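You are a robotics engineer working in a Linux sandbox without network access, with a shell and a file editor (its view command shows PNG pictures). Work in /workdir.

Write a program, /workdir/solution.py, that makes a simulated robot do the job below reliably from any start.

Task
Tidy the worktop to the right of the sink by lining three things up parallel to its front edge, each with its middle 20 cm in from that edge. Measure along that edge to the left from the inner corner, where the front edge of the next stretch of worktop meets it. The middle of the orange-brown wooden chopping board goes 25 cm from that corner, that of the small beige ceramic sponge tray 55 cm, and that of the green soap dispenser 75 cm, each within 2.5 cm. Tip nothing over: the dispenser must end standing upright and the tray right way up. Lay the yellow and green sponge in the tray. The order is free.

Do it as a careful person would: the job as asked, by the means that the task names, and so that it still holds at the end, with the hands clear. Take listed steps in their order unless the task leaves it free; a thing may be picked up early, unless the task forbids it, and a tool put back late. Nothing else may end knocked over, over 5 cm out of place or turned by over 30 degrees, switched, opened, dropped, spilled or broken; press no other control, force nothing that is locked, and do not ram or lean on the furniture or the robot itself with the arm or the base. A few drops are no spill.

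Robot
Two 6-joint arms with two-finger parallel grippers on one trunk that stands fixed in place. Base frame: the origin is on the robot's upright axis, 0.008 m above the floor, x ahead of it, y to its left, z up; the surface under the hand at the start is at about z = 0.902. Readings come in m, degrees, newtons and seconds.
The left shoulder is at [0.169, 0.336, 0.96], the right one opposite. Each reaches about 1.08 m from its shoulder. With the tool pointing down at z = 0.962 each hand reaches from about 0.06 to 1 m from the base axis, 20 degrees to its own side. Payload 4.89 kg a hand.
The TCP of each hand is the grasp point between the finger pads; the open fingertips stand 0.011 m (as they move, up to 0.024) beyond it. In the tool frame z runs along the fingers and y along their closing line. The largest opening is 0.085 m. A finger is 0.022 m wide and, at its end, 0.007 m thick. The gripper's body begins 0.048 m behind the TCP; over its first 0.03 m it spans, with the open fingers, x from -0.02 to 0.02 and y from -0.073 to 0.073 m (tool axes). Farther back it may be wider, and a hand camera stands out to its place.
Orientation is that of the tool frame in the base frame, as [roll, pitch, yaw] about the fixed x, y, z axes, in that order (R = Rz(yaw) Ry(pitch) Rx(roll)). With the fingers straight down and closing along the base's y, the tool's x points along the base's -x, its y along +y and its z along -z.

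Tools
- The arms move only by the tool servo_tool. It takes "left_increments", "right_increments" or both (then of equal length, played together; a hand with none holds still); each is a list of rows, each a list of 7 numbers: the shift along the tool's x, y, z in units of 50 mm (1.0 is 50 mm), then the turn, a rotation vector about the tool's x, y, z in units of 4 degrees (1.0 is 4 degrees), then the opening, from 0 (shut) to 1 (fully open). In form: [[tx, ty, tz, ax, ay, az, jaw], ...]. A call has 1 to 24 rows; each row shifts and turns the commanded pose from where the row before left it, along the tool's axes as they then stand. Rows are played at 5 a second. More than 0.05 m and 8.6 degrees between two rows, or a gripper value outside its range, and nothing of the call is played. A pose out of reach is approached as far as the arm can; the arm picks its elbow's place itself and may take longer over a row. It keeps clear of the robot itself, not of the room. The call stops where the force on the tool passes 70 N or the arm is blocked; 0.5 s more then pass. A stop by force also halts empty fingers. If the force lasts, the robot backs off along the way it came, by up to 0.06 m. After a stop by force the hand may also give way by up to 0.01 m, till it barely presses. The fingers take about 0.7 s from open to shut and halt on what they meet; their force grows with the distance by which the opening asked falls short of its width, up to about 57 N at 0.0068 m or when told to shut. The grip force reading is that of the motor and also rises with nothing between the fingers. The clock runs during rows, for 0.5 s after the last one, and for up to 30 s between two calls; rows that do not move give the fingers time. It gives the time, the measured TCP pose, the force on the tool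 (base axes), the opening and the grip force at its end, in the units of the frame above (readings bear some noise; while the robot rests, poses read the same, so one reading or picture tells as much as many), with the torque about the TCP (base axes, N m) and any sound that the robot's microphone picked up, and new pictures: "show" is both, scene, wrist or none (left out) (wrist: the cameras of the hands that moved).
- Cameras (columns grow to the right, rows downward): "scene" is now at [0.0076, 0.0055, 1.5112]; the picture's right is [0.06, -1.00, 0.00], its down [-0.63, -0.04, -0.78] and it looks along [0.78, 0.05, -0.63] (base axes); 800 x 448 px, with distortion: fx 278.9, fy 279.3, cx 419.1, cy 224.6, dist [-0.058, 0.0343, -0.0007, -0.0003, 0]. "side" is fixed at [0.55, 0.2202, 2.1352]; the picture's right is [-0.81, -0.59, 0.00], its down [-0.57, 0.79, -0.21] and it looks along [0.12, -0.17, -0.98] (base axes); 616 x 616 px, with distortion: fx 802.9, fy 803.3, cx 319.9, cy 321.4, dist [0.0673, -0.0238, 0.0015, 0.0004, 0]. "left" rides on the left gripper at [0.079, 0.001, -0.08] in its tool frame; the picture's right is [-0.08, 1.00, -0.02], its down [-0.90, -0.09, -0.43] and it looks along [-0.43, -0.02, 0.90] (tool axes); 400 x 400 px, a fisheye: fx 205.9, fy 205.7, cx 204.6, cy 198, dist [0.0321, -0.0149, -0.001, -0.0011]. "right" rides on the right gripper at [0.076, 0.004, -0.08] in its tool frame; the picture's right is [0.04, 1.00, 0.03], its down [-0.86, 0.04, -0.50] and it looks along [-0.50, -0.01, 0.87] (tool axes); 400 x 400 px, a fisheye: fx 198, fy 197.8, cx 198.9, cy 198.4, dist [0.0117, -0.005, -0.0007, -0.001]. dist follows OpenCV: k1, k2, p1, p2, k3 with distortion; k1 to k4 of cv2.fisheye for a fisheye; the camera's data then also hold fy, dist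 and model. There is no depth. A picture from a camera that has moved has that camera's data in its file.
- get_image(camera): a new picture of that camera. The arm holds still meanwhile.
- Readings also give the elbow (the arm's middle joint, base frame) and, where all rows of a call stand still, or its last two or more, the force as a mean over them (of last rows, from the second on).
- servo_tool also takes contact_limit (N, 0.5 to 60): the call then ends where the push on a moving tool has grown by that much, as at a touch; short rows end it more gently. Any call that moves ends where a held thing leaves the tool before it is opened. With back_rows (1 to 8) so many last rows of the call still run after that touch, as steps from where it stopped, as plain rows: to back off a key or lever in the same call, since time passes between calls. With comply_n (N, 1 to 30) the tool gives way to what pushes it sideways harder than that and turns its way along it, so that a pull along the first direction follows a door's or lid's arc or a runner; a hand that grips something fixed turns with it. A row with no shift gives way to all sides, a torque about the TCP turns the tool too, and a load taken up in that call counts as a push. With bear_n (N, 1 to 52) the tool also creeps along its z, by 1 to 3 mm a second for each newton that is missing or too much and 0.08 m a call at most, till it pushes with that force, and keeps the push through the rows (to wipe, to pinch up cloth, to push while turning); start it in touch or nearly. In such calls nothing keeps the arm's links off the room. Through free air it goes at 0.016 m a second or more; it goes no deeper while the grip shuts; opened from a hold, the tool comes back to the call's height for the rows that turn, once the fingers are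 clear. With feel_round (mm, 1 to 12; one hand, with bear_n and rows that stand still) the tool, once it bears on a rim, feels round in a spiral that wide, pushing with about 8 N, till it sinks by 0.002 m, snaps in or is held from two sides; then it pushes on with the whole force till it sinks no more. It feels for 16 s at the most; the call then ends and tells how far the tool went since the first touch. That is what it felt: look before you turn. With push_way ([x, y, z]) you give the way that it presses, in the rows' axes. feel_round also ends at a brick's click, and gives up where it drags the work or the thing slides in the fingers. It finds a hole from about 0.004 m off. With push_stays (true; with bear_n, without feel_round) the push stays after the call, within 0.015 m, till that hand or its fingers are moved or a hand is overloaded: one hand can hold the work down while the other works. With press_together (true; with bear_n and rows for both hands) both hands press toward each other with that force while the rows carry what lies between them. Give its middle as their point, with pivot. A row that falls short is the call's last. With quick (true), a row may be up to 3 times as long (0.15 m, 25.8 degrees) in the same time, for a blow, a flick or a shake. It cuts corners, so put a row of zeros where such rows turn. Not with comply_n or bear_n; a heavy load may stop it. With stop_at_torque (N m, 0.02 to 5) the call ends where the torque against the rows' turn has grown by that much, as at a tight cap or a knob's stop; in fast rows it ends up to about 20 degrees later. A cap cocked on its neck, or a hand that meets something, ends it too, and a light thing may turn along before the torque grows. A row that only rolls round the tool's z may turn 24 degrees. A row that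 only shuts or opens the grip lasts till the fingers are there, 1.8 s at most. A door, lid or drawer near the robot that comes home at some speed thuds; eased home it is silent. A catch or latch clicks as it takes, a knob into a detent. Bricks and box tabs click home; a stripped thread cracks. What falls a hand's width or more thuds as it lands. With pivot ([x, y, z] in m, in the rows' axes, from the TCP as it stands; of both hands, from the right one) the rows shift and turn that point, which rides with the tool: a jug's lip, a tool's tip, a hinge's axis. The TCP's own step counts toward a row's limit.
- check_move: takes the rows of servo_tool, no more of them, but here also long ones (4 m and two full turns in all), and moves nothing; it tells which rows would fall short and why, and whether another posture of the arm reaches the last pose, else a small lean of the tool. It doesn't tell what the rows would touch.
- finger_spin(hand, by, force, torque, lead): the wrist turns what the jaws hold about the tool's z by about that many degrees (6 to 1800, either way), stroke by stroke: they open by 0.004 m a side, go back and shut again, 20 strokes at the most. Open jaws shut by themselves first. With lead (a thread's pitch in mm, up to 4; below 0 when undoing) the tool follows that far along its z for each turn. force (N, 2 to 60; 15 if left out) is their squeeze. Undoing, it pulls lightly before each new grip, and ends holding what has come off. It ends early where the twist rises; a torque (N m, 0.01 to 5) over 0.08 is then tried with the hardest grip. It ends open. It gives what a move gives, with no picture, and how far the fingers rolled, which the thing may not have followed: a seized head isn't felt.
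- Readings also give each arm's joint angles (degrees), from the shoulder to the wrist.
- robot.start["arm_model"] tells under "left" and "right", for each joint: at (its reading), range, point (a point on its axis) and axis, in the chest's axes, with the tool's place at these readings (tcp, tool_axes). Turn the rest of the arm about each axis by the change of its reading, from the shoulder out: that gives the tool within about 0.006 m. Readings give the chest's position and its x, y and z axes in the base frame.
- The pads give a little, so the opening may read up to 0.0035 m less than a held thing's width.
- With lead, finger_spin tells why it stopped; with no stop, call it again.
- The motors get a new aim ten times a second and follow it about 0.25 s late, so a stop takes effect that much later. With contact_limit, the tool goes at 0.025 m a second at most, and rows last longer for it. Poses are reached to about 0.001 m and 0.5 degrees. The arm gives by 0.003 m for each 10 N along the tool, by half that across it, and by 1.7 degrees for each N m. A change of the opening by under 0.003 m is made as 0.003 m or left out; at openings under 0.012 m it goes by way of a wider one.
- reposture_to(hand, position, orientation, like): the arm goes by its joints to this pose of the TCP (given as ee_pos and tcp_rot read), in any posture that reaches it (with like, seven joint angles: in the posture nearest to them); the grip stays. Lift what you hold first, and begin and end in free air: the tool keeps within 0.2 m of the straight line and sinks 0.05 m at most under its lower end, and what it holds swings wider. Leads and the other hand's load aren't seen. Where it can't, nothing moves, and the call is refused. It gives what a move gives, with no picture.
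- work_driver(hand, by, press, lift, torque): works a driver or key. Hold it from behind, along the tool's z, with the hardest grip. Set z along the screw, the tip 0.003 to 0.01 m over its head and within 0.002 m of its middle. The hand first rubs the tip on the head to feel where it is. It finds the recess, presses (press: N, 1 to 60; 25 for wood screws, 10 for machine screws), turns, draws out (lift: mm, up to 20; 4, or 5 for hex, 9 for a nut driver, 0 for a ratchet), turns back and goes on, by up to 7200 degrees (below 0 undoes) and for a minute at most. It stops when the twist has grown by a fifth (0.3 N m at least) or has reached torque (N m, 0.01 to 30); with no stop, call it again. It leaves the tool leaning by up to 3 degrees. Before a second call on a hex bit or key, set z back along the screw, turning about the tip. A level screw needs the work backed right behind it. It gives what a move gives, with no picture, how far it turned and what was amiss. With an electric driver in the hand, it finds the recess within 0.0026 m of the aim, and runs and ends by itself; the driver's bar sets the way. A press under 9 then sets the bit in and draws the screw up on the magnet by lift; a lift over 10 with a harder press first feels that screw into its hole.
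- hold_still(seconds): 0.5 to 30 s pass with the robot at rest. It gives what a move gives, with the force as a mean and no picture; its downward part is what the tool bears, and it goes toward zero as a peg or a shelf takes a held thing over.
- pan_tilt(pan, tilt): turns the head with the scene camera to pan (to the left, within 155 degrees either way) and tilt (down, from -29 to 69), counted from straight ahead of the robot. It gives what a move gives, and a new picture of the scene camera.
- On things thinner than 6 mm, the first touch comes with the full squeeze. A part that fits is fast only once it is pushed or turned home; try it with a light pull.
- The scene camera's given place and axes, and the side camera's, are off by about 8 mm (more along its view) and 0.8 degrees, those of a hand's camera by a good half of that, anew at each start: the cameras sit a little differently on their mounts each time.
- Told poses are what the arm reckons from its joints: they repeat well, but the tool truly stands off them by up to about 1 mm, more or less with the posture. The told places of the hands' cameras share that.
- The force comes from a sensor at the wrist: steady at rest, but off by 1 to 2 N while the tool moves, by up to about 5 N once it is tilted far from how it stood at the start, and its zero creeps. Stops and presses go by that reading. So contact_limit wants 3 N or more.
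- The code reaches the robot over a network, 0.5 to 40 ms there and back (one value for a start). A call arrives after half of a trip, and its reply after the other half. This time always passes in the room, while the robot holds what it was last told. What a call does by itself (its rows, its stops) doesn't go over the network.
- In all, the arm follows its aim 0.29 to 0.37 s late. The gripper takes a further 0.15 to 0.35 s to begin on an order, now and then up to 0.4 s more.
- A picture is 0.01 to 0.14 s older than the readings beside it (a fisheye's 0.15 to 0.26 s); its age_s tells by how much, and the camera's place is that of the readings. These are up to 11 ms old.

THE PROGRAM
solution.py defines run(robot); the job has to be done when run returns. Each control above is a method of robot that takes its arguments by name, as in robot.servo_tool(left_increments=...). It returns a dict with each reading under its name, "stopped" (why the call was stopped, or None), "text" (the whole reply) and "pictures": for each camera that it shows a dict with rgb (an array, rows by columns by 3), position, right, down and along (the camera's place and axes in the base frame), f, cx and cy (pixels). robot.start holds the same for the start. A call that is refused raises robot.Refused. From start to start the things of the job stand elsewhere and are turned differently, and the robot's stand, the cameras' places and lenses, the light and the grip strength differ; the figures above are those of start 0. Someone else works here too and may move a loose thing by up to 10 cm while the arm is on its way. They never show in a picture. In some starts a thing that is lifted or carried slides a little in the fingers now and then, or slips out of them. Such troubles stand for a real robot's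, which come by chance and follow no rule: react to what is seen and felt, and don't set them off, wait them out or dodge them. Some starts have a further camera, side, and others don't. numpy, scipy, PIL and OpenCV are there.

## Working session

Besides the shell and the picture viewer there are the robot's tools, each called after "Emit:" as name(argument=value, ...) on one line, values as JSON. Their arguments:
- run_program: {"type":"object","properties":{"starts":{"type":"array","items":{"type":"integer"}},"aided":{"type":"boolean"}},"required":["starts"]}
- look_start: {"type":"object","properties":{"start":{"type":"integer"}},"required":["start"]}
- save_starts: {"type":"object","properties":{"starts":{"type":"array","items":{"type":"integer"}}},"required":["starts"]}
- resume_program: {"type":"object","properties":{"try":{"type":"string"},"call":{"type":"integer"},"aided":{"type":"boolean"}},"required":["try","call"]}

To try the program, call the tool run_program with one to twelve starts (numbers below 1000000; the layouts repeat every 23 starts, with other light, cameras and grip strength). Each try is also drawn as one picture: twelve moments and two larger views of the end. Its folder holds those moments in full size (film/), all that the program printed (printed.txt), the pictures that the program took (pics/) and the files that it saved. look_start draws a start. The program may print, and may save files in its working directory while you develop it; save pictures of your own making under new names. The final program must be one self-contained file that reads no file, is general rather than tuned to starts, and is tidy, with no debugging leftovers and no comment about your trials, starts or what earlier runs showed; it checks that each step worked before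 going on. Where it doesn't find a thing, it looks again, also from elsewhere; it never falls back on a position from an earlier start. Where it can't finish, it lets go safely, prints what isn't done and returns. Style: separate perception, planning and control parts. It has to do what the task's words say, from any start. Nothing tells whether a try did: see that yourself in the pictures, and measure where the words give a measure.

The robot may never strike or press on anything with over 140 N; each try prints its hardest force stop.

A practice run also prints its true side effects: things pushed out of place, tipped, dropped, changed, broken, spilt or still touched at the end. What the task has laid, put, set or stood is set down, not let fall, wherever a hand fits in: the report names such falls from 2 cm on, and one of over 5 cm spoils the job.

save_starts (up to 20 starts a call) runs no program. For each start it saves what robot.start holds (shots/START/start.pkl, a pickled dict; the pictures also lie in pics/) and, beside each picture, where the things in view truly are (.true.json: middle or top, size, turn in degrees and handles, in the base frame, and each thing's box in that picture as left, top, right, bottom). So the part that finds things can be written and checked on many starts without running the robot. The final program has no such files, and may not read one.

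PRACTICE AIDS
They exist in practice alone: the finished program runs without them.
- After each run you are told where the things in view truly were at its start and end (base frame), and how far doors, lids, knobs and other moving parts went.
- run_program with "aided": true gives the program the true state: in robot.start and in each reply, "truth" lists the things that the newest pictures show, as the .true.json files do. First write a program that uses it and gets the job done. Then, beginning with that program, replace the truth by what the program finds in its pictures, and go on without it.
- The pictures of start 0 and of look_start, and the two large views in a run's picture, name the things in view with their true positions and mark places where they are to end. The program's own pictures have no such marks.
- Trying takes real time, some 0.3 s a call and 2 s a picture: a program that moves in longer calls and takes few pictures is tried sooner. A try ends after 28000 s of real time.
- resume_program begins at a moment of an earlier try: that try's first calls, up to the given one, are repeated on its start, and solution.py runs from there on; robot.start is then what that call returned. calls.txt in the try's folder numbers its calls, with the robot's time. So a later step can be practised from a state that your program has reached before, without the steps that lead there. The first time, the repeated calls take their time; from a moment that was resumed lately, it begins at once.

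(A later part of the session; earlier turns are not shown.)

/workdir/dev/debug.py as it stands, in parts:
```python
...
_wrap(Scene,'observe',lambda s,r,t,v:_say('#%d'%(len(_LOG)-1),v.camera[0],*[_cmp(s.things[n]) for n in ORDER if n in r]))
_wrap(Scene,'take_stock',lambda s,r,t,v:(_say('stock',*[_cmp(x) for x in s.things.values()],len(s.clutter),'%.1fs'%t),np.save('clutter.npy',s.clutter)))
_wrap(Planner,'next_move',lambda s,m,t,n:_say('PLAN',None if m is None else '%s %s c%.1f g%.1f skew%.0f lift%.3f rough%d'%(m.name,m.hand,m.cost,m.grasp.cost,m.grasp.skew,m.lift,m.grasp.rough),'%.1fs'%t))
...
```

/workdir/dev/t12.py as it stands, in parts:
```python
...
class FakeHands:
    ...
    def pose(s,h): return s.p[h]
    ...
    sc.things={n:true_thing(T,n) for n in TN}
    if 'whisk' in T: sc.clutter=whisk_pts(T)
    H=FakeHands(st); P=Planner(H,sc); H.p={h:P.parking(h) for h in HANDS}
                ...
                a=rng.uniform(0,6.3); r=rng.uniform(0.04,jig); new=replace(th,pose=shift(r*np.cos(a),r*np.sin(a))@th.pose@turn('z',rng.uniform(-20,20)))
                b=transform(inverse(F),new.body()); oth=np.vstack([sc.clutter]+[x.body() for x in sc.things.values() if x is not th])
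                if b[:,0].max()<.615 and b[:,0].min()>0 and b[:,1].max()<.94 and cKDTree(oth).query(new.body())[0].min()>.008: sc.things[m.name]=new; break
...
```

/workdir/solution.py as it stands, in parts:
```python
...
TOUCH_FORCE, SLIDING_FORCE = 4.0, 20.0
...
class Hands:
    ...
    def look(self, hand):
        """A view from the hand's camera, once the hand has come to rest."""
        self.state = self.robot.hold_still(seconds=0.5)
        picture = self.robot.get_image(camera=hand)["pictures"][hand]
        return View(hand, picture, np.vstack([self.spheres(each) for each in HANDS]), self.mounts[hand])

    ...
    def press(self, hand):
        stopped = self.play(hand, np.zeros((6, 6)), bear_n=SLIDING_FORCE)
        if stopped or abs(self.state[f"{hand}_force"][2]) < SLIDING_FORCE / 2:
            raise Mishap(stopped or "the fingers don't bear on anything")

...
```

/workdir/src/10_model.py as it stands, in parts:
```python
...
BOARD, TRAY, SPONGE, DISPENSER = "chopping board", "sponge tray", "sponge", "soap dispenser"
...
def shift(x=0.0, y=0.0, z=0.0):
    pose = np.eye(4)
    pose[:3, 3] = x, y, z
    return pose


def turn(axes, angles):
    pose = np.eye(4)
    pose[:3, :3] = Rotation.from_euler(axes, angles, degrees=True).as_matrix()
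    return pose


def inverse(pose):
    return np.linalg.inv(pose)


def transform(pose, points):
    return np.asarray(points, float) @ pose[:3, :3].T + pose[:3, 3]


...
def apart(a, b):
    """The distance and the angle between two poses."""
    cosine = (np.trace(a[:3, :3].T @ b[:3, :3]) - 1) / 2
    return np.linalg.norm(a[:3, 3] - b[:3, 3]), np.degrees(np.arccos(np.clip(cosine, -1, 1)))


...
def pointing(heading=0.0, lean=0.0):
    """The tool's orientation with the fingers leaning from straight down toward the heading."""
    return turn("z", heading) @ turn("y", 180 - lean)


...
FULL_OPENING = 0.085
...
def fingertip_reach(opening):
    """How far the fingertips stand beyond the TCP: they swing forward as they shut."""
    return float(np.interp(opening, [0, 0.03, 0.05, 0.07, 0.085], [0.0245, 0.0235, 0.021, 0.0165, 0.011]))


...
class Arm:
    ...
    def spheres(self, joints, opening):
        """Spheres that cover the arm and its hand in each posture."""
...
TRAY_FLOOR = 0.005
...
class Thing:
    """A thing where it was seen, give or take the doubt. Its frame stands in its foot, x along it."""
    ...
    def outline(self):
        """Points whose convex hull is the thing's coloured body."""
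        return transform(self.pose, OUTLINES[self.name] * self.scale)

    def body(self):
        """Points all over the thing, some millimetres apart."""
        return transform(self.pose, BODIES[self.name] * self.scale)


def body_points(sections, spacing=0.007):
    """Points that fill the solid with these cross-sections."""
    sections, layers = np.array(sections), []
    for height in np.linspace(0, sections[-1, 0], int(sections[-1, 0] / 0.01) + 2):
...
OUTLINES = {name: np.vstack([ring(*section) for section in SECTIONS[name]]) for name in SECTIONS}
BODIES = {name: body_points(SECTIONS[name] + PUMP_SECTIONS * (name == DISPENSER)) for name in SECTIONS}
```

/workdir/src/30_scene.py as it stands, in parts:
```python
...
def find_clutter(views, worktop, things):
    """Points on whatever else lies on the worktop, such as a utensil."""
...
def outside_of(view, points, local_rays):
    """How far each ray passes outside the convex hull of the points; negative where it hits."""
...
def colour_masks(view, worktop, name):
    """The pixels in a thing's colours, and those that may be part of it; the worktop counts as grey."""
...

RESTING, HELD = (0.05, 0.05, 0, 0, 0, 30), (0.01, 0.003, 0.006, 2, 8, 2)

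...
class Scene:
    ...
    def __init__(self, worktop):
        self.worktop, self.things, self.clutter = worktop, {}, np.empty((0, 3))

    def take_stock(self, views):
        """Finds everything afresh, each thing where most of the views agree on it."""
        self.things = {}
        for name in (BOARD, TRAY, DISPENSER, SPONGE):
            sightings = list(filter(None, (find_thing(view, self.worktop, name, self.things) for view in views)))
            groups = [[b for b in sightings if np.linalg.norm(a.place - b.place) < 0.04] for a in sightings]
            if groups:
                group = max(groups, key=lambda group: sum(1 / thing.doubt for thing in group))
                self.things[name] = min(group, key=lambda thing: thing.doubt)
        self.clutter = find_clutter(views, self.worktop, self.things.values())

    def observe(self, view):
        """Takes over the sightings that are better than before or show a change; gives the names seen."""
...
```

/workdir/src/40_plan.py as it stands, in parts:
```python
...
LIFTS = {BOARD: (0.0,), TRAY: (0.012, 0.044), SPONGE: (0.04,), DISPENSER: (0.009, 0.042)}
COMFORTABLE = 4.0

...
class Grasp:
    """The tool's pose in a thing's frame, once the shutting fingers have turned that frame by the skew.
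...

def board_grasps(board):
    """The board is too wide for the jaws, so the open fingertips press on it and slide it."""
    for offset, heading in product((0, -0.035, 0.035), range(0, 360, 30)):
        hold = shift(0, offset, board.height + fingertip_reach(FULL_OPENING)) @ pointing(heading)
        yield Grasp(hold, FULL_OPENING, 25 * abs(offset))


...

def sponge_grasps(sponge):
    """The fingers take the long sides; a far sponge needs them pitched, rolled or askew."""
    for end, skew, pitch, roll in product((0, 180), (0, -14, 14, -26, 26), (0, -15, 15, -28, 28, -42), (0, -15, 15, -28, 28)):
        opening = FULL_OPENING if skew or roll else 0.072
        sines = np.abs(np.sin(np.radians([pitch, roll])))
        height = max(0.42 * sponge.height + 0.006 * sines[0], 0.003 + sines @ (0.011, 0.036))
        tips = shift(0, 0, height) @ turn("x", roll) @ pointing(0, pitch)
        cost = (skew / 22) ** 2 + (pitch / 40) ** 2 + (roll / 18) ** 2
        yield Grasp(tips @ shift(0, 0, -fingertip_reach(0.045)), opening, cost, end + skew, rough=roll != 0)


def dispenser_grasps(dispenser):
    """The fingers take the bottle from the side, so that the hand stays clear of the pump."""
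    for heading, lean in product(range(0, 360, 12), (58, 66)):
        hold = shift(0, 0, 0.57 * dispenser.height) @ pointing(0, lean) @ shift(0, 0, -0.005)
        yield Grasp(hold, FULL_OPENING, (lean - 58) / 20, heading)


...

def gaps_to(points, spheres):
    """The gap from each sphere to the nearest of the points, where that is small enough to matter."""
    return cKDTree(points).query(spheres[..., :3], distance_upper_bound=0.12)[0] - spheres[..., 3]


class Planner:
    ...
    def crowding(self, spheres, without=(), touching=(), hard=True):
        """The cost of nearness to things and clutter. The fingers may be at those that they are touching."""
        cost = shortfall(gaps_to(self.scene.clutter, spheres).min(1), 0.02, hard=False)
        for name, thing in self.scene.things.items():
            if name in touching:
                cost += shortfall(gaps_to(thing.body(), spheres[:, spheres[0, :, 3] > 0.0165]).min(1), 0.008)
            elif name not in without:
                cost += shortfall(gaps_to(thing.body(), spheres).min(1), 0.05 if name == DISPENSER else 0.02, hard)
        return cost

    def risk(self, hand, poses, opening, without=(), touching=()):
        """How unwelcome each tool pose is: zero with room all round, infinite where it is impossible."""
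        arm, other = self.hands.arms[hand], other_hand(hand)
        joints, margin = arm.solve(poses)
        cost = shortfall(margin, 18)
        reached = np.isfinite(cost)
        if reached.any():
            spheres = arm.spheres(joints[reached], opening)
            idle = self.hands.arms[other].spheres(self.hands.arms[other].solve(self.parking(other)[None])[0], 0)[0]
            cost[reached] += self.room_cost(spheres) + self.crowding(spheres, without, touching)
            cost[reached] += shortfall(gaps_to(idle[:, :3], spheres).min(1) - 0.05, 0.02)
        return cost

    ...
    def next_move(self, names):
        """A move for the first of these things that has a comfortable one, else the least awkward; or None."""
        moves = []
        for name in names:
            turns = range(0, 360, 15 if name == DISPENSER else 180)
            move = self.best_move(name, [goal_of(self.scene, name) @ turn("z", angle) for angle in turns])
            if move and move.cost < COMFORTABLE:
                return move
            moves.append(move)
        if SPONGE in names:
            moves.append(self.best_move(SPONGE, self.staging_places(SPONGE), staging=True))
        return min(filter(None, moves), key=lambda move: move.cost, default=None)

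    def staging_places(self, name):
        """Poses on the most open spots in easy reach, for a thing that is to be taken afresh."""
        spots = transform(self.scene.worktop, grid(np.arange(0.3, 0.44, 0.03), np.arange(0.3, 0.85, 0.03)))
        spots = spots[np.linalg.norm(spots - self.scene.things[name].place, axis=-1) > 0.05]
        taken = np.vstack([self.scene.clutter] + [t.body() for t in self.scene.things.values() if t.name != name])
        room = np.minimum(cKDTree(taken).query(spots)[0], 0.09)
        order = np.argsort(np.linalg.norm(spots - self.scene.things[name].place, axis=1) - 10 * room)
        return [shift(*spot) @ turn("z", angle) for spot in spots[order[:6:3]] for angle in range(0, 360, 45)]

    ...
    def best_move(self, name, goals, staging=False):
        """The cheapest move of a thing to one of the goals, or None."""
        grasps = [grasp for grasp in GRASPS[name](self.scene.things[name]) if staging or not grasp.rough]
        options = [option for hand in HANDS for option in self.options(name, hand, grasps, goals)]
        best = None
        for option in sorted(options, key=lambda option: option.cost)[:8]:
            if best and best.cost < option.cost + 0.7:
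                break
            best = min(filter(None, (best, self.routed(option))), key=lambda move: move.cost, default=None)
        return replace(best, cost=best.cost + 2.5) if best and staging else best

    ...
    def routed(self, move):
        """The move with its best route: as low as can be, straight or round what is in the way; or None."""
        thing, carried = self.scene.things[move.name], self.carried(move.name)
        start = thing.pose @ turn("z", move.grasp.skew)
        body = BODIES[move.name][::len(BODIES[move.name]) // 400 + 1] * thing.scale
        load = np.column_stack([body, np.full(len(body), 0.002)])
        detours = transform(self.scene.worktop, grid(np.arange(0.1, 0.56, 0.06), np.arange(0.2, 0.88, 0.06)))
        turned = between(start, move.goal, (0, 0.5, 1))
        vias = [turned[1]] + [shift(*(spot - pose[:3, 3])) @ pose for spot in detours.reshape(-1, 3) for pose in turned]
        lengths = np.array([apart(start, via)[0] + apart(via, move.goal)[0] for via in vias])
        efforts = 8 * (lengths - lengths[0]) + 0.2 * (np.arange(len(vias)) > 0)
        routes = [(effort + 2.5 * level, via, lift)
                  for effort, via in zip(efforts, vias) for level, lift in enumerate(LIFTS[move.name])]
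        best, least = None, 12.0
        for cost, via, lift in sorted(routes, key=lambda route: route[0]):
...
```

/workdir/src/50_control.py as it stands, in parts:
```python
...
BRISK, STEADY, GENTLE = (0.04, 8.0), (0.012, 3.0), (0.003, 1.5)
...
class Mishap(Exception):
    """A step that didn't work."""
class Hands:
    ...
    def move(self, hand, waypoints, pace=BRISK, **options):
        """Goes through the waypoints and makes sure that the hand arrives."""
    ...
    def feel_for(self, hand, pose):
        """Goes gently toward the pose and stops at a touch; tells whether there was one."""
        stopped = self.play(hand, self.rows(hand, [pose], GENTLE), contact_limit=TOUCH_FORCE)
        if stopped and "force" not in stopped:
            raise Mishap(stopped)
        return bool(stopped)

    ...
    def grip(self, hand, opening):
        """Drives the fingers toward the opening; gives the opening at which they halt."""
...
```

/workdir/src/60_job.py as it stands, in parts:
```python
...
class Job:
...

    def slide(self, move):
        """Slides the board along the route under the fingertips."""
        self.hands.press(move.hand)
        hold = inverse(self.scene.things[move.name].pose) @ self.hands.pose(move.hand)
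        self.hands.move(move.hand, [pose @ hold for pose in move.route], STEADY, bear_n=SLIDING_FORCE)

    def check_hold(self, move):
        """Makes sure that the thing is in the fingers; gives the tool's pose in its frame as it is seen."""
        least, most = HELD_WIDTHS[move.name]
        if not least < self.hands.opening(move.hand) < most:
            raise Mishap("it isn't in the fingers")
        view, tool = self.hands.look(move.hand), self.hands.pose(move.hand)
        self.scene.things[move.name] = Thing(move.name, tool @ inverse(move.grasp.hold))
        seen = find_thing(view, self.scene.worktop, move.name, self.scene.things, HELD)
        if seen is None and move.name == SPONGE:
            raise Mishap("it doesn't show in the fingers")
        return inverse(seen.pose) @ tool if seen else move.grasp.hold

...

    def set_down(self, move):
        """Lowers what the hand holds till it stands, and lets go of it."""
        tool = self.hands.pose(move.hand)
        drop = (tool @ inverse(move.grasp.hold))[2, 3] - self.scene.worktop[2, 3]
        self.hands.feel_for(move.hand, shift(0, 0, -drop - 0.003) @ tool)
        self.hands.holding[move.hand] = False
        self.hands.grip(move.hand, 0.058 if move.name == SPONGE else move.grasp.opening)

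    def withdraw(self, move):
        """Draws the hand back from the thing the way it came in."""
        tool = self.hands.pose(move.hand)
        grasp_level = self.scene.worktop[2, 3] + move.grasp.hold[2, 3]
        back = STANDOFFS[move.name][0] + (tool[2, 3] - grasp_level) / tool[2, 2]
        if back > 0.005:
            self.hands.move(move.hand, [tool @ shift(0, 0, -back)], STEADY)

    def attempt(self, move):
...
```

View /workdir/dev/m.png

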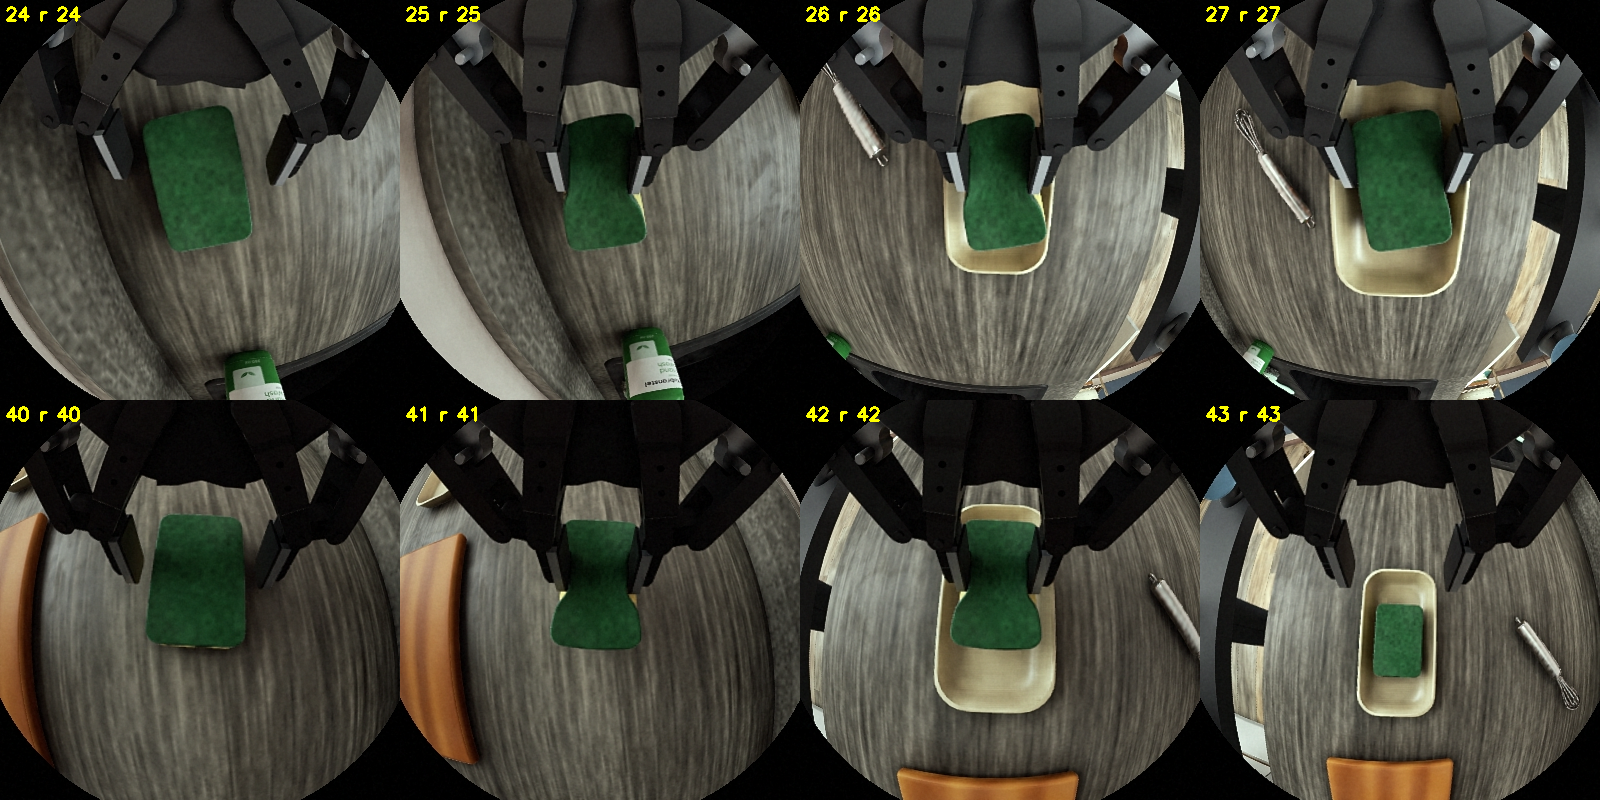

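```bash
cd /workdir && ls -la --time-style=full-iso runs/006_start0/pics | awk '{print $7,$9}' | sed -n '4p;20p;40p;60p;80p;100p;$p'; ls -la --time-style=full-iso runs/006_start0 | awk '{print $5,$7,$9}'; nproc; df -h /workdir | tail -1
python - <<'EOF'
p='src/40_plan.py'; s=open(p).read()
a=s.index('def sponge_grasps'); b=s.index('def dispenser_grasps')
s=s[:a]+'''def sponge_grasps(sponge):
    """The fingers take the long sides. Only nearly square grasps leave them room to open in the tray."""
    skews, pitches, rolls = (0, -8, 8, -20, 20, -30, 30), (0, -15, 15, -28, 28, -42), (0, -14, 14, -26, 26)
    for end, skew, pitch, roll in product((0, 180), skews, pitches, rolls):
        rough = abs(skew) > 10 or abs(pitch) > 30 or roll != 0
        sines = np.abs(np.sin(np.radians([pitch, roll])))
        height = max(0.42 * sponge.height + 0.006 * sines[0], 0.003 + sines @ (0.011, 0.036))
        tips = shift(0, 0, height) @ turn("x", roll) @ pointing(0, pitch)
        cost = (skew / 22) ** 2 + (pitch / 40) ** 2 + (roll / 14) ** 2
        yield Grasp(tips @ shift(0, 0, -fingertip_reach(0.045)), FULL_OPENING if rough else 0.072, cost,
                    end + skew, rough)


'''+s[b:]
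open(p,'w').write(s)
p='src/60_job.py'; s=open(p).read()
a=s.index('    def set_down'); b=s.index('    def withdraw')
s=s[:a]+'''    def set_down(self, move):
        """Lowers what the hand holds till it stands, and lets go of it."""
        hand, tool = move.hand, self.hands.pose(move.hand)
        drop = (tool @ inverse(move.grasp.hold))[2, 3] - self.scene.worktop[2, 3]
        if move.name == SPONGE:
            # The squeezed sponge bulges downward, and fingers that open deep in the tray would jam in it.
            self.hands.feel_for(hand, shift(0, 0, TRAY_FLOOR + 0.005 - drop) @ tool)
            self.hands.holding[hand] = False
            self.hands.grip(hand, 0.055)
            self.hands.move(hand, [shift(0, 0, 0.011) @ self.hands.pose(hand)], STEADY)
        else:
            self.hands.feel_for(hand, shift(0, 0, -drop - 0.003) @ tool)
            self.hands.holding[hand] = False
        self.hands.grip(hand, move.grasp.opening)

'''+s[b:]
s=s.replace('''        if seen is None and move.name == SPONGE:
            raise Mishap("it doesn't show in the fingers")
''','''        if not shows_at(view, self.scene.worktop, self.scene.things[move.name]):
            raise Mishap("it doesn't show in the fingers")
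''')
open(p,'w').write(s)
p='src/30_scene.py'; s=open(p).read()
s=s.replace('''RESTING, HELD =''','''def shows_at(view, worktop, thing):
    """Whether a thing's colours fill most of the outline that it is thought to have."""
    inner = view.clear & (outside_of(view, thing.outline(), view.pixel_rays) < 0)
    return inner.any() and colour_masks(view, worktop, thing.name)[1][inner].mean() > 0.45


RESTING, HELD =''')
open(p,'w').write(s)
EOF
timeout 570 python dev/t12.py 0 0 | cut -d'|' -f3-
```

```text
00:00:00.000000000 000_left.json
00:00:00.000000000 019_right.json
00:00:00.000000000 065_left.json
00:00:00.000000000 109_right.json
00:00:00.000000000 156_right.json
00:00:00.000000000 199_left.json
00:00:00.000000000 239_right.png
  
4096 08:45:13.350608267 .
4096 08:33:39.958579021 ..
4507 00:00:00.000000000 calls.txt
16328 08:34:42.228829692 clutter.npy
11286 08:44:46.945289168 debug.txt
4096 08:45:13.330608266 film
1431846 00:00:00.000000000 film.png
26619490 08:44:46.954607153 log.pkl
4096 08:44:42.604777424 pics
28 08:44:46.942607153 printed.txt
67609 08:33:39.966055798 solution.py
2
/dev/vda        252G  1.8G   80G   3% /
 nser l c0.3(g0.0) L9 w33 0s | onge* r c4.5(g1.5) L40 w23 1s | onge r c1.1(g0.3) L40 w13 0s
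 onge r c2.0(g0.6) L40 w23 0s | nser l c0.3(g0.0) L9 w33 1s
 nser l c0.3(g0.0) L9 w33 0s | onge* r c4.5(g1.0) L40 w23 1s | onge r c0.6(g0.1) L40 w13 0s
 onge r c1.7(g0.0) L40 w23 1s | nser l c0.3(g0.0) L9 w33 0s
 onge r c2.2(g0.1) L40 w23 2s | nser l c0.3(g0.0) L9 w34 0s
 onge r c1.7(g0.1) L40 w33 1s | nser l c0.3(g0.0) L9 w34 1s
 onge l c1.2(g0.1) L40 w33 0s | nser l c0.3(g0.0) L9 w33 0s
 onge r c2.1(g0.3) L40 w23 1s | nser l c0.3(g0.0) L9 w34 0s
 onge r c1.8(g0.1) L40 w33 0s | nser r c0.3(g0.0) L9 w33 0s
 tray r c4.2(g0.0) L44 w33 25s | onge r c0.9(g0.0) L40 w33 0s
 onge r c1.7(g0.0) L40 w23 1s | nser l c0.3(g0.0) L9 w33 1s
 nser l c0.3(g0.0) L9 w33 0s | onge* r c4.7(g1.5) L40 w23 1s | onge r c1.3(g0.1) L40 w23 0s
 onge r c2.1(g0.1) L40 w23 4s | nser l c0.5(g0.0) L9 w34 0s
 onge r c1.7(g0.1) L40 w23 1s | nser l c0.3(g0.0) L9 w34 0s
 onge l c1.2(g0.1) L40 w33 0s | nser l c0.3(g0.0) L9 w33 1s
 onge l c0.8(g0.1) L40 w33 0s | nser l c0.3(g0.0) L9 w33 0s
 onge l c1.3(g0.3) L40 w23 0s | nser l c0.3(g0.0) L9 w34 0s
 onge r c3.3(g0.0) L40 w23 0s | nser l c0.3(g0.0) L9 w34 0s
 nser l c0.3(g0.0) L9 w33 1s | onge* r c4.9(g1.3) L40 w23 2s | onge r c1.0(g0.0) L40 w13 0s
 onge r c1.2(g0.1) L40 w33 0s | nser l c0.4(g0.0) L9 w34 0s
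 onge r c2.4(g0.6) L40 w23 0s | nser l c0.3(g0.0) L9 w33 0s
 onge r c0.9(g0.0) L40 w33 0s | nser r c0.7(g0.0) L9 w33 0s
 onge l c1.3(g0.0) L40 w23 2s | nser r c0.5(g0.0) L9 w33 1s
```

```bash
cd /workdir && python - <<'EOF'
p='src/10_model.py'; s=open(p).read()
s=s.replace('''        return transform(self.pose, BODIES[self.name] * self.scale)
''','''        return transform(self.pose, BODIES[self.name] * self.scale)

    @cached_property
    def tree(self):
        return cKDTree(self.body())
''')
open(p,'w').write(s)
p='src/30_scene.py'; s=open(p).read()
s=s.replace("worktop, {}, np.empty((0, 3))","worktop, {}, cKDTree(np.empty((0, 3)))").replace("self.clutter = find_clutter(views, self.worktop, self.things.values())","self.clutter = cKDTree(find_clutter(views, self.worktop, self.things.values()))")
open(p,'w').write(s)
p='src/40_plan.py'; s=open(p).read()
s=s.replace('''def gaps_to(points, spheres):
    """The gap from each sphere to the nearest of the points, where that is small enough to matter."""
    return cKDTree(points).query(spheres[..., :3], distance_upper_bound=0.12)[0] - spheres[..., 3]
''','''def gaps_to(tree, spheres):
    """The gap from each set of spheres to a tree's points, where that is small enough to matter."""
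    radii = spheres[..., 3]
    return (tree.query(spheres[..., :3], distance_upper_bound=radii.max() + 0.05)[0] - radii).min(1)
''')
s=s.replace("gaps_to(self.scene.clutter, spheres).min(1)","gaps_to(self.scene.clutter, spheres)").replace("gaps_to(thing.body(), spheres[:, spheres[0, :, 3] > 0.0165]).min(1)","gaps_to(thing.tree, spheres[:, spheres[0, :, 3] > 0.0165])").replace("gaps_to(thing.body(), spheres).min(1)","gaps_to(thing.tree, spheres)").replace("gaps_to(idle[:, :3], spheres).min(1)","gaps_to(cKDTree(idle[:, :3]), spheres)")
s=s.replace("[self.scene.clutter] + [t.body()","[self.scene.clutter.data] + [t.body()")
s=s.replace('''            if move and move.cost < COMFORTABLE:
                return move
            moves.append(move)
        if SPONGE in names:
            moves.append(self.best_move(SPONGE, self.staging_places(SPONGE), staging=True))
        return min(filter(None, moves), key=lambda move: move.cost, default=None)
''','''            if name == SPONGE and not (move and move.cost < COMFORTABLE - 1.5):
                move = cheapest(move, self.best_move(name, self.staging_places(name), staging=True))
            best = cheapest(best, move)
            if best and best.cost < COMFORTABLE:
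                break
        return best
''').replace("        moves = []\n","        best = None\n").replace("COMFORTABLE = 4.0","COMFORTABLE = 4.5").replace("best.cost + 2.5","best.cost + 1.5")
s=s.replace("min(filter(None, (best, self.routed(option))), key=lambda move: move.cost, default=None)","cheapest(best, self.routed(option))")
s=s.replace('''def board_grasps''','''def cheapest(*moves):
    return min(filter(None, moves), key=lambda move: move.cost, default=None)


def board_grasps''')
s=s.replace('''        body = BODIES[move.name][::len(BODIES[move.name]) // 400 + 1] * thing.scale
        load = np.column_stack([body, np.full(len(body), 0.002)])
''','''        rim = np.insert(OUTLINES[move.name] * thing.scale, 3, 0.002, axis=1)
        load = np.vstack([np.linspace(a, b, int(np.linalg.norm(b - a) / 0.012) + 1, endpoint=False)
                          for a, b in zip(rim, np.roll(rim, 1, 0))])
''')
open(p,'w').write(s)
p='src/60_job.py'; s=open(p).read()
a=s.index('    def slide'); b=s.index('    def check_hold')
s=s[:a]+'''    def slide(self, move):
        """Slides the board along the route under the fingertips, and then by as much as it lags."""
        self.hands.press(move.hand)
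        for route in (move.route, [move.goal], [move.goal]):
            hold = inverse(self.scene.things[BOARD].pose) @ self.hands.pose(move.hand)
            self.hands.move(move.hand, [pose @ hold for pose in route], STEADY, bear_n=SLIDING_FORCE)
            self.scene.things[BOARD] = Thing(BOARD, move.goal)
            self.scene.observe(self.hands.look(move.hand))
            if np.less(apart(self.scene.things[BOARD].pose, move.goal), (0.004, 1.2)).all():
                break

'''+s[b:]
open(p,'w').write(s)
EOF
sed -i "s/len(s.clutter)/s.clutter.n/; s/np.save('clutter.npy',s.clutter)/np.save('clutter.npy',s.clutter.data)/" dev/debug.py
sed -i "s/sc.clutter=whisk_pts(T)/sc.clutter=cKDTree(whisk_pts(T))/; s/\[sc.clutter\]+/[sc.clutter.data]+/" dev/t12.py
timeout 570 python dev/t12.py 0.1 1; cat src/*.py dev/debug.py > solution.py
```

```text
0 oard r c0.3(g0.0) L0 w33 0s | tray l c1.0(g0.0) L12 w33 0s | onge* l c3.0(g1.0) L40 w23 16s | onge l c0.7(g0.1) L40 w13 0s | nser l c0.3(g0.0) L9 w33 0s
1 oard r c0.4(g0.0) L0 w33 0s | tray l c1.3(g0.0) L12 w33 0s | onge* r c3.4(g1.3) L40 w23 1s | onge r c0.7(g0.1) L40 w13 0s | nser l c0.3(g0.0) L9 w33 1s
2 oard r c0.4(g0.0) L0 w33 0s | tray l c0.9(g0.0) L12 w33 0s | onge r c1.4(g0.1) L40 w23 0s | nser l c0.3(g0.0) L9 w33 0s
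3 oard r c0.4(g0.0) L0 w33 0s | tray l c1.1(g0.0) L12 w33 0s | onge r c1.6(g0.0) L40 w23 0s | nser l c0.3(g0.0) L9 w34 0s
4 oard r c0.4(g0.0) L0 w33 0s | tray l c0.5(g0.0) L12 w33 0s | onge r c2.0(g0.1) L40 w33 0s | nser l c0.3(g0.0) L9 w34 1s
5 oard r c0.4(g0.0) L0 w33 0s | tray l c0.5(g0.0) L12 w33 0s | onge r c1.8(g0.0) L40 w23 1s | nser l c0.3(g0.0) L9 w33 1s
6 oard r c0.2(g0.0) L0 w33 0s | tray l c0.6(g0.0) L12 w33 0s | onge l c0.9(g0.0) L40 w23 0s | nser l c0.3(g0.0) L9 w33 0s
7 oard r c0.2(g0.0) L0 w33 0s | tray l c0.5(g0.0) L12 w33 0s | onge r c2.3(g0.0) L40 w23 1s | nser l c0.3(g0.0) L9 w34 1s
8 oard r c0.2(g0.0) L0 w33 0s | tray r c0.6(g0.0) L12 w33 0s | onge r c2.2(g0.0) L40 w33 1s | nser r c0.3(g0.0) L9 w33 0s
9 oard r c0.3(g0.0) L0 w33 0s | nser l c0.3(g0.0) L9 w33 5s | tray r c5.3(g0.6) L44 w33 5s | onge r c1.5(g0.1) L40 w33 0s
10 oard r c0.3(g0.0) L0 w33 0s | tray l c1.4(g0.0) L12 w33 0s | onge r c1.5(g0.0) L40 w43 1s | nser l c0.3(g0.0) L9 w34 1s
11 oard r c0.1(g0.0) L0 w33 0s | tray l c0.6(g0.0) L12 w33 0s | onge* r c2.9(g1.0) L40 w23 8s | onge r c0.8(g0.1) L40 w13 0s | nser l c0.4(g0.0) L9 w33 0s
12 oard r c0.0(g0.0) L0 w33 0s | tray l c3.9(g0.0) L12 w33 4s | onge r c1.9(g0.0) L40 w23 1s | nser l c0.3(g0.0) L9 w33 1s
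13 oard r c0.5(g0.0) L0 w33 0s | tray l c0.7(g0.0) L12 w33 0s | onge* r c3.6(g1.3) L40 w33 1s | onge l c0.8(g0.0) L40 w33 0s | nser l c0.3(g0.0) L9 w33 0s
14 oard r c0.1(g0.0) L0 w33 0s | tray l c0.6(g0.0) L12 w33 0s | onge l c1.1(g0.1) L40 w22 0s | nser l c0.3(g0.0) L9 w23 1s
15 oard r c0.3(g0.0) L0 w33 0s | tray l c0.6(g0.0) L12 w33 0s | onge l c1.0(g0.1) L40 w23 0s | nser l c0.3(g0.0) L9 w33 0s
16 oard r c0.2(g0.0) L0 w33 0s | tray l c0.6(g0.0) L12 w33 0s | onge r c1.1(g0.1) L40 w23 0s | nser l c0.3(g0.0) L9 w34 0s
17 oard r c0.5(g0.0) L0 w33 0s | tray l c0.5(g0.0) L12 w33 0s | onge r c0.6(g0.0) L40 w23 0s | nser l c0.3(g0.0) L9 w33 0s
18 oard r c0.3(g0.0) L0 w33 0s | tray l c0.6(g0.0) L12 w33 0s | nser l c0.3(g0.0) L9 w34 1s | onge* r c5.3(g2.3) L40 w33 1s | onge r c1.0(g0.0) L40 w13 0s
19 oard r c0.3(g0.0) L0 w33 0s | tray l c0.4(g0.0) L12 w33 0s | onge r c0.9(g0.0) L40 w23 0s | nser l c0.4(g0.0) L9 w34 0s
20 oard r c0.1(g0.0) L0 w33 0s | tray l c0.5(g0.0) L12 w33 0s | onge r c1.6(g0.5) L40 w33 0s | nser l c0.3(g0.0) L9 w33 0s
21 oard r c0.2(g0.0) L0 w33 0s | tray l c1.7(g0.0) L12 w33 1s | onge* r c4.3(g2.0) L40 w33 1s | onge r c1.0(g0.0) L40 w13 0s | nser r c0.4(g0.0) L9 w33 1s
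22 oard r c0.4(g0.0) L0 w33 0s | tray l c0.8(g0.0) L12 w33 0s | onge r c1.3(g0.0) L40 w33 0s | nser r c0.4(g0.0) L9 w33 1s
```

Emit:
run_program(starts=[1,2,8,9,11,12,19,22], aided=true)

```text
start 1: the program ran to its end; ended at 237 s after 154 calls; force stops 0; side effects: none; picture: runs/007_start1/film.png
truly, at the start (base frame, m): soap dispenser middle [0.804, 0.283, 1.001], turned -65.0 degrees; sink worktop top [0.541, -0.074, 0.918], turned -85.0 degrees; wooden chopping board middle [0.588, -0.151, 0.926], turned -65.0 degrees; sponge tray middle [0.765, 0.144, 0.93], turned -81.0 degrees; sponge middle [0.896, 0.014, 0.931]; soap dispenser pump middle [0.8, 0.292, 1.106], slid to -0.0 (shut 0.0, open 0.013); whisk middle [0.82, -0.151, 0.931], turned -61.0 degrees
truly, at the end (base frame, m): soap dispenser middle [0.57, 0.142, 1.001], turned -65.0 degrees; sink worktop top [0.541, -0.074, 0.918], turned -85.0 degrees; wooden chopping board middle [0.616, -0.359, 0.926], turned -84.0 degrees; sponge tray middle [0.591, -0.059, 0.93], turned -85.0 degrees; sponge middle [0.592, -0.059, 0.935]; mixer tap spout middle [0.809, 0.746, 1.179], turned to 42.0 degrees (shut 0.0, open 60.0); soap dispenser pump middle [0.565, 0.15, 1.106], slid to -0.0 (shut 0.0, open 0.013)
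truly, parts that move: soap dispenser pump slides from 0 (shut) to 13 (open) mm: -0 at the start, -0 to -0 on the way, -0 at the end; mixer tap spout turns from 0 (shut) to 60 (open) degrees: 42 at the start, 42 to 42 on the way, 42 at the end; worktop socket left switch turns from -10 (shut) to 10 (open) degrees: 10 at the start, 10 to 10 on the way, 10 at the end; worktop socket right switch turns from -10 (shut) to 10 (open) degrees: 10 at the start, 10 to 10 on the way, 10 at the end
Everything is in its place.

start 2: the program ran to its end; ended at 288 s after 188 calls; force stops 0; side effects: none; picture: runs/007_start2/film.png
truly, at the start (base frame, m): soap dispenser middle [0.936, 0.18, 0.997], turned 145.0 degrees; sink worktop top [0.516, -0.031, 0.914], turned -92.0 degrees; wooden chopping board middle [0.568, -0.03, 0.922], turned -72.0 degrees; sponge tray middle [0.76, 0.144, 0.927], turned -88.0 degrees; sponge middle [0.886, -0.221, 0.927]; whisk middle [0.787, -0.105, 0.928], turned -76.0 degrees; worktop socket left switch middle [0.983, -0.397, 1.141], turned to 10.0 degrees (shut -10.0, open 10.0)
truly, at the end (base frame, m): soap dispenser middle [0.574, 0.176, 0.997], turned 145.0 degrees; sink worktop top [0.516, -0.031, 0.914], turned -92.0 degrees; wooden chopping board middle [0.559, -0.323, 0.922], turned -91.0 degrees; sponge tray middle [0.57, -0.024, 0.927], turned -91.0 degrees; sponge middle [0.57, -0.024, 0.931]; soap dispenser pump middle [0.582, 0.17, 1.102], slid to -0.0 (shut 0.0, open 0.013)
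truly, parts that move: worktop socket left switch turns from -10 (shut) to 10 (open) degrees: 10 at the start, 10 to 10 on the way, 10 at the end; worktop socket right switch turns from -10 (shut) to 10 (open) degrees: 10 at the start, 10 to 10 on the way, 10 at the end; soap dispenser pump slides from 0 (shut) to 13 (open) mm: -0 at the start, -0 to -0 on the way, -0 at the end
Starting again with the chopping board: it lies elsewhere now
Everything is in its place.

start 8: the program ran to its end; ended at 250 s after 159 calls; force stops 0; side effects: none; picture: runs/007_start8/film.png
truly, at the start (base frame, m): soap dispenser middle [0.89, 0.079, 0.984], turned -22.0 degrees; sink worktop top [0.456, -0.196, 0.9], turned -95.0 degrees; wooden chopping board middle [0.402, -0.457, 0.909], turned -75.0 degrees; sponge tray middle [0.663, 0.025, 0.913], turned -91.0 degrees; sponge middle [0.871, -0.217, 0.914]; whisk middle [0.661, -0.244, 0.916], turned -138.0 degrees
truly, at the end (base frame, m): soap dispenser middle [0.532, 0.004, 0.984], turned -18.0 degrees; sink worktop top [0.456, -0.196, 0.9], turned -95.0 degrees; wooden chopping board middle [0.483, -0.492, 0.909], turned -94.0 degrees; sponge tray middle [0.51, -0.193, 0.913], turned -95.0 degrees; sponge middle [0.509, -0.193, 0.918]; mixer tap spout middle [0.86, 0.566, 1.162], turned to 42.0 degrees (shut 0.0, open 60.0)
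truly, parts that move: mixer tap spout turns from 0 (shut) to 60 (open) degrees: 42 at the start, 42 to 42 on the way, 42 at the end; soap dispenser pump slides from 0 (shut) to 13 (open) mm: -0 at the start, -0 to -0 on the way, -0 at the end; worktop socket left switch turns from -10 (shut) to 10 (open) degrees: 10 at the start, 10 to 10 on the way, 10 at the end; worktop socket right switch turns from -10 (shut) to 10 (open) degrees: 10 at the start, 10 to 10 on the way, 10 at the end
Starting again with the sponge tray: it lies elsewhere now
Everything is in its place.

start 9: the program ran to its end; ended at 523 s after 320 calls; force stops 0; side effects: sponge tipped; sponge was dropped, not set down; picture: runs/007_start9/film.png
truly, at the start (base frame, m): soap dispenser middle [0.881, 0.126, 0.996], turned -30.0 degrees; sink worktop top [0.467, -0.084, 0.913], turned -96.0 degrees; wooden chopping board middle [0.42, -0.126, 0.921], turned -76.0 degrees; sponge tray middle [0.843, -0.042, 0.926], turned -92.0 degrees; sponge middle [0.775, -0.308, 0.926]; whisk middle [0.718, -0.105, 0.927], turned -72.0 degrees
truly, at the end (base frame, m): soap dispenser middle [0.547, 0.117, 0.996], turned -29.0 degrees; sink worktop top [0.467, -0.084, 0.913], turned -96.0 degrees; wooden chopping board middle [0.491, -0.38, 0.921], turned -96.0 degrees; sponge tray middle [0.524, -0.08, 0.926], turned -96.0 degrees; sponge middle [0.447, -0.341, 0.957]
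truly, parts that move: worktop socket left switch turns from -10 (shut) to 10 (open) degrees: 10 at the start, 10 to 10 on the way, 10 at the end; worktop socket right switch turns from -10 (shut) to 10 (open) degrees: 10 at the start, 10 to 10 on the way, 10 at the end; soap dispenser pump slides from 0 (shut) to 13 (open) mm: -0 at the start, -0 to -0 on the way, -0 at the end
Starting again with the sponge: it doesn't show where it was
Starting again with the sponge: it doesn't show where it was
Starting again with the sponge: it doesn't show where it was
Starting again with the sponge: it doesn't show where it was
Starting again with the sponge: it doesn't show where it was
Starting again with the sponge: it doesn't show where it was
Starting again with the sponge: it doesn't show where it was
Not done: sponge

start 11: the program ran to its end; ended at 401 s after 253 calls; force stops 0; side effects: sponge was dropped, not set down; picture: runs/007_start11/film.png
truly, at the start (base frame, m): soap dispenser middle [0.923, 0.328, 0.991], turned -21.0 degrees; sink worktop top [0.589, -0.019, 0.907], turned -85.0 degrees; wooden chopping board middle [0.542, -0.056, 0.916], turned -65.0 degrees; sponge tray middle [0.782, 0.219, 0.92], turned -81.0 degrees; sponge middle [0.98, -0.064, 0.92]
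truly, at the end (base frame, m): soap dispenser middle [0.62, 0.194, 0.991], turned -15.0 degrees; sink worktop top [0.589, -0.019, 0.907], turned -85.0 degrees; wooden chopping board middle [0.667, -0.301, 0.916], turned -84.0 degrees; sponge tray middle [0.643, 0.002, 0.92], turned -85.0 degrees; sponge middle [0.586, 0.471, 0.75]; soap dispenser pump middle [0.61, 0.197, 1.096], slid to -0.0 (shut 0.0, open 0.013)
truly, parts that move: worktop socket left switch turns from -10 (shut) to 10 (open) degrees: 10 at the start, 10 to 10 on the way, 10 at the end; worktop socket right switch turns from -10 (shut) to 10 (open) degrees: 10 at the start, 10 to 10 on the way, 10 at the end; soap dispenser pump slides from 0 (shut) to 13 (open) mm: -0 at the start, -0 to -0 on the way, -0 at the end
Starting again with the sponge tray: it lies elsewhere now
Starting again with the sponge tray: stopped in row 9 (right hand): the held thing left the tool; the commanded pose is now the measured one
Not done: sponge

start 12: the program ran to its end; ended at 476 s after 308 calls; force stops 0; side effects: sponge tipped; sponge was dropped, not set down; picture: runs/007_start12/film.png
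truly, at the start (base frame, m): soap dispenser middle [0.9, 0.194, 0.998], turned 86.0 degrees; sink worktop top [0.453, -0.033, 0.915], turned -90.0 degrees; wooden chopping board middle [0.447, -0.162, 0.923], turned -70.0 degrees; sponge tray middle [0.786, 0.021, 0.928], turned -86.0 degrees; sponge middle [0.79, -0.167, 0.928]; whisk middle [0.652, -0.061, 0.929], turned -71.0 degrees; soap dispenser pump middle [0.899, 0.184, 1.103], slid to -0.0 (shut 0.0, open 0.013); worktop socket left switch middle [0.93, -0.386, 1.142], turned to 10.0 degrees (shut -10.0, open 10.0)
truly, at the end (base frame, m): soap dispenser middle [0.505, 0.173, 0.998], turned 85.0 degrees; sink worktop top [0.453, -0.033, 0.915], turned -90.0 degrees; wooden chopping board middle [0.506, -0.326, 0.923], turned -90.0 degrees; sponge tray middle [0.507, -0.027, 0.928], turned -90.0 degrees; sponge middle [0.34, -0.395, 0.942]; soap dispenser pump middle [0.504, 0.163, 1.103], slid to -0.0 (shut 0.0, open 0.013); mixer tap spout middle [0.787, 0.762, 1.176], turned to 42.0 degrees (shut 0.0, open 60.0)
truly, parts that move: soap dispenser pump slides from 0 (shut) to 13 (open) mm: -0 at the start, -0 to -0 on the way, -0 at the end; worktop socket left switch turns from -10 (shut) to 10 (open) degrees: 10 at the start, 10 to 10 on the way, 10 at the end; mixer tap spout turns from 0 (shut) to 60 (open) degrees: 42 at the start, 42 to 42 on the way, 42 at the end; worktop socket right switch turns from -10 (shut) to 10 (open) degrees: 10 at the start, 10 to 10 on the way, 10 at the end
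Starting again with the sponge: it doesn't show where it was
Starting again with the sponge: it doesn't show where it was
Starting again with the sponge: it doesn't show where it was
Starting again with the sponge: it doesn't show where it was
Starting again with the sponge: it doesn't show where it was
Starting again with the sponge: it doesn't show where it was
Starting again with the sponge: it doesn't show where it was
Not done: sponge

start 19: the program ran to its end; ended at 244 s after 156 calls; force stops 0; side effects: sponge was dropped, not set down; picture: runs/007_start19/film.png
truly, at the start (base frame, m): soap dispenser middle [0.865, 0.105, 0.993], turned -167.0 degrees; sink worktop top [0.403, -0.137, 0.91], turned -95.0 degrees; wooden chopping board middle [0.381, -0.244, 0.918], turned -75.0 degrees; sponge tray middle [0.663, 0.093, 0.923], turned -91.0 degrees; sponge middle [0.83, -0.029, 0.923]; whisk middle [0.645, -0.266, 0.924], turned -132.0 degrees; soap dispenser pump middle [0.874, 0.107, 1.098], slid to -0.0 (shut 0.0, open 0.013)
truly, at the end (base frame, m): soap dispenser middle [0.474, 0.065, 0.993], turned -167.0 degrees; sink worktop top [0.403, -0.137, 0.91], turned -95.0 degrees; wooden chopping board middle [0.429, -0.434, 0.918], turned -95.0 degrees; sponge tray middle [0.458, -0.135, 0.923], turned -95.0 degrees; sponge middle [0.451, -0.155, 0.927]; mixer tap spout middle [0.809, 0.624, 1.172], turned to 42.0 degrees (shut 0.0, open 60.0); whisk middle [0.645, -0.266, 0.924], turned -132.0 degrees; worktop socket left switch middle [0.846, -0.532, 1.137], turned to 10.0 degrees (shut -10.0, open 10.0); worktop socket right switch middle [0.843, -0.554, 1.137], turned to 10.0 degrees (shut -10.0, open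 10.0)
truly, parts that move: soap dispenser pump slides from 0 (shut) to 13 (open) mm: -0 at the start, -0 to -0 on the way, -0 at the end; mixer tap spout turns from 0 (shut) to 60 (open) degrees: 42 at the start, 42 to 42 on the way, 42 at the end; worktop socket left switch turns from -10 (shut) to 10 (open) degrees: 10 at the start, 10 to 10 on the way, 10 at the end; worktop socket right switch turns from -10 (shut) to 10 (open) degrees: 10 at the start, 10 to 10 on the way, 10 at the end
Everything is in its place.

start 22: the program ran to its end; ended at 336 s after 221 calls; force stops 0; side effects: sponge tipped; picture: runs/007_start22/film.png
truly, at the start (base frame, m): soap dispenser middle [0.794, 0.26, 0.986], turned 35.0 degrees; sink worktop top [0.39, -0.068, 0.902], turned -88.0 degrees; wooden chopping board middle [0.394, -0.191, 0.911], turned -68.0 degrees; sponge tray middle [0.573, 0.206, 0.915], turned -84.0 degrees; sponge middle [0.737, -0.046, 0.915]; soap dispenser pump middle [0.786, 0.255, 1.091], slid to -0.0 (shut 0.0, open 0.013); whisk middle [0.629, -0.077, 0.917], turned -100.0 degrees; worktop socket left switch middle [0.877, -0.406, 1.13], turned to 10.0 degrees (shut -10.0, open 10.0); worktop socket right switch middle [0.878, -0.428, 1.13], turned to 10.0 degrees (shut -10.0, open 10.0)
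truly, at the end (base frame, m): soap dispenser middle [0.434, 0.145, 0.986], turned 44.0 degrees; sink worktop top [0.39, -0.068, 0.902], turned -88.0 degrees; wooden chopping board middle [0.451, -0.357, 0.911], turned -87.0 degrees; sponge tray middle [0.437, -0.053, 0.915], turned -88.0 degrees; sponge middle [0.438, -0.053, 0.919]; mixer tap spout middle [0.699, 0.738, 1.164], turned to 42.0 degrees (shut 0.0, open 60.0); soap dispenser pump middle [0.427, 0.138, 1.091], slid to -0.0 (shut 0.0, open 0.013); tap lever middle [0.758, 0.733, 0.975], turned to 0.0 degrees (shut 0.0, open 40.0); dish brush middle [0.774, 0.513, 0.924], turned -77.0 degrees
truly, parts that move: soap dispenser pump slides from 0 (shut) to 13 (open) mm: -0 at the start, -0 to -0 on the way, -0 at the end; worktop socket left switch turns from -10 (shut) to 10 (open) degrees: 10 at the start, 10 to 10 on the way, 10 at the end; worktop socket right switch turns from -10 (shut) to 10 (open) degrees: 10 at the start, 10 to 10 on the way, 10 at the end; mixer tap spout turns from 0 (shut) to 60 (open) degrees: 42 at the start, 42 to 42 on the way, 42 at the end; tap lever turns from 0 (shut) to 40 (open) degrees: 0 at the start, 0 to 0 on the way, 0 at the end
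Starting again with the sponge tray: it lies elsewhere now
Everything is in its place.
```

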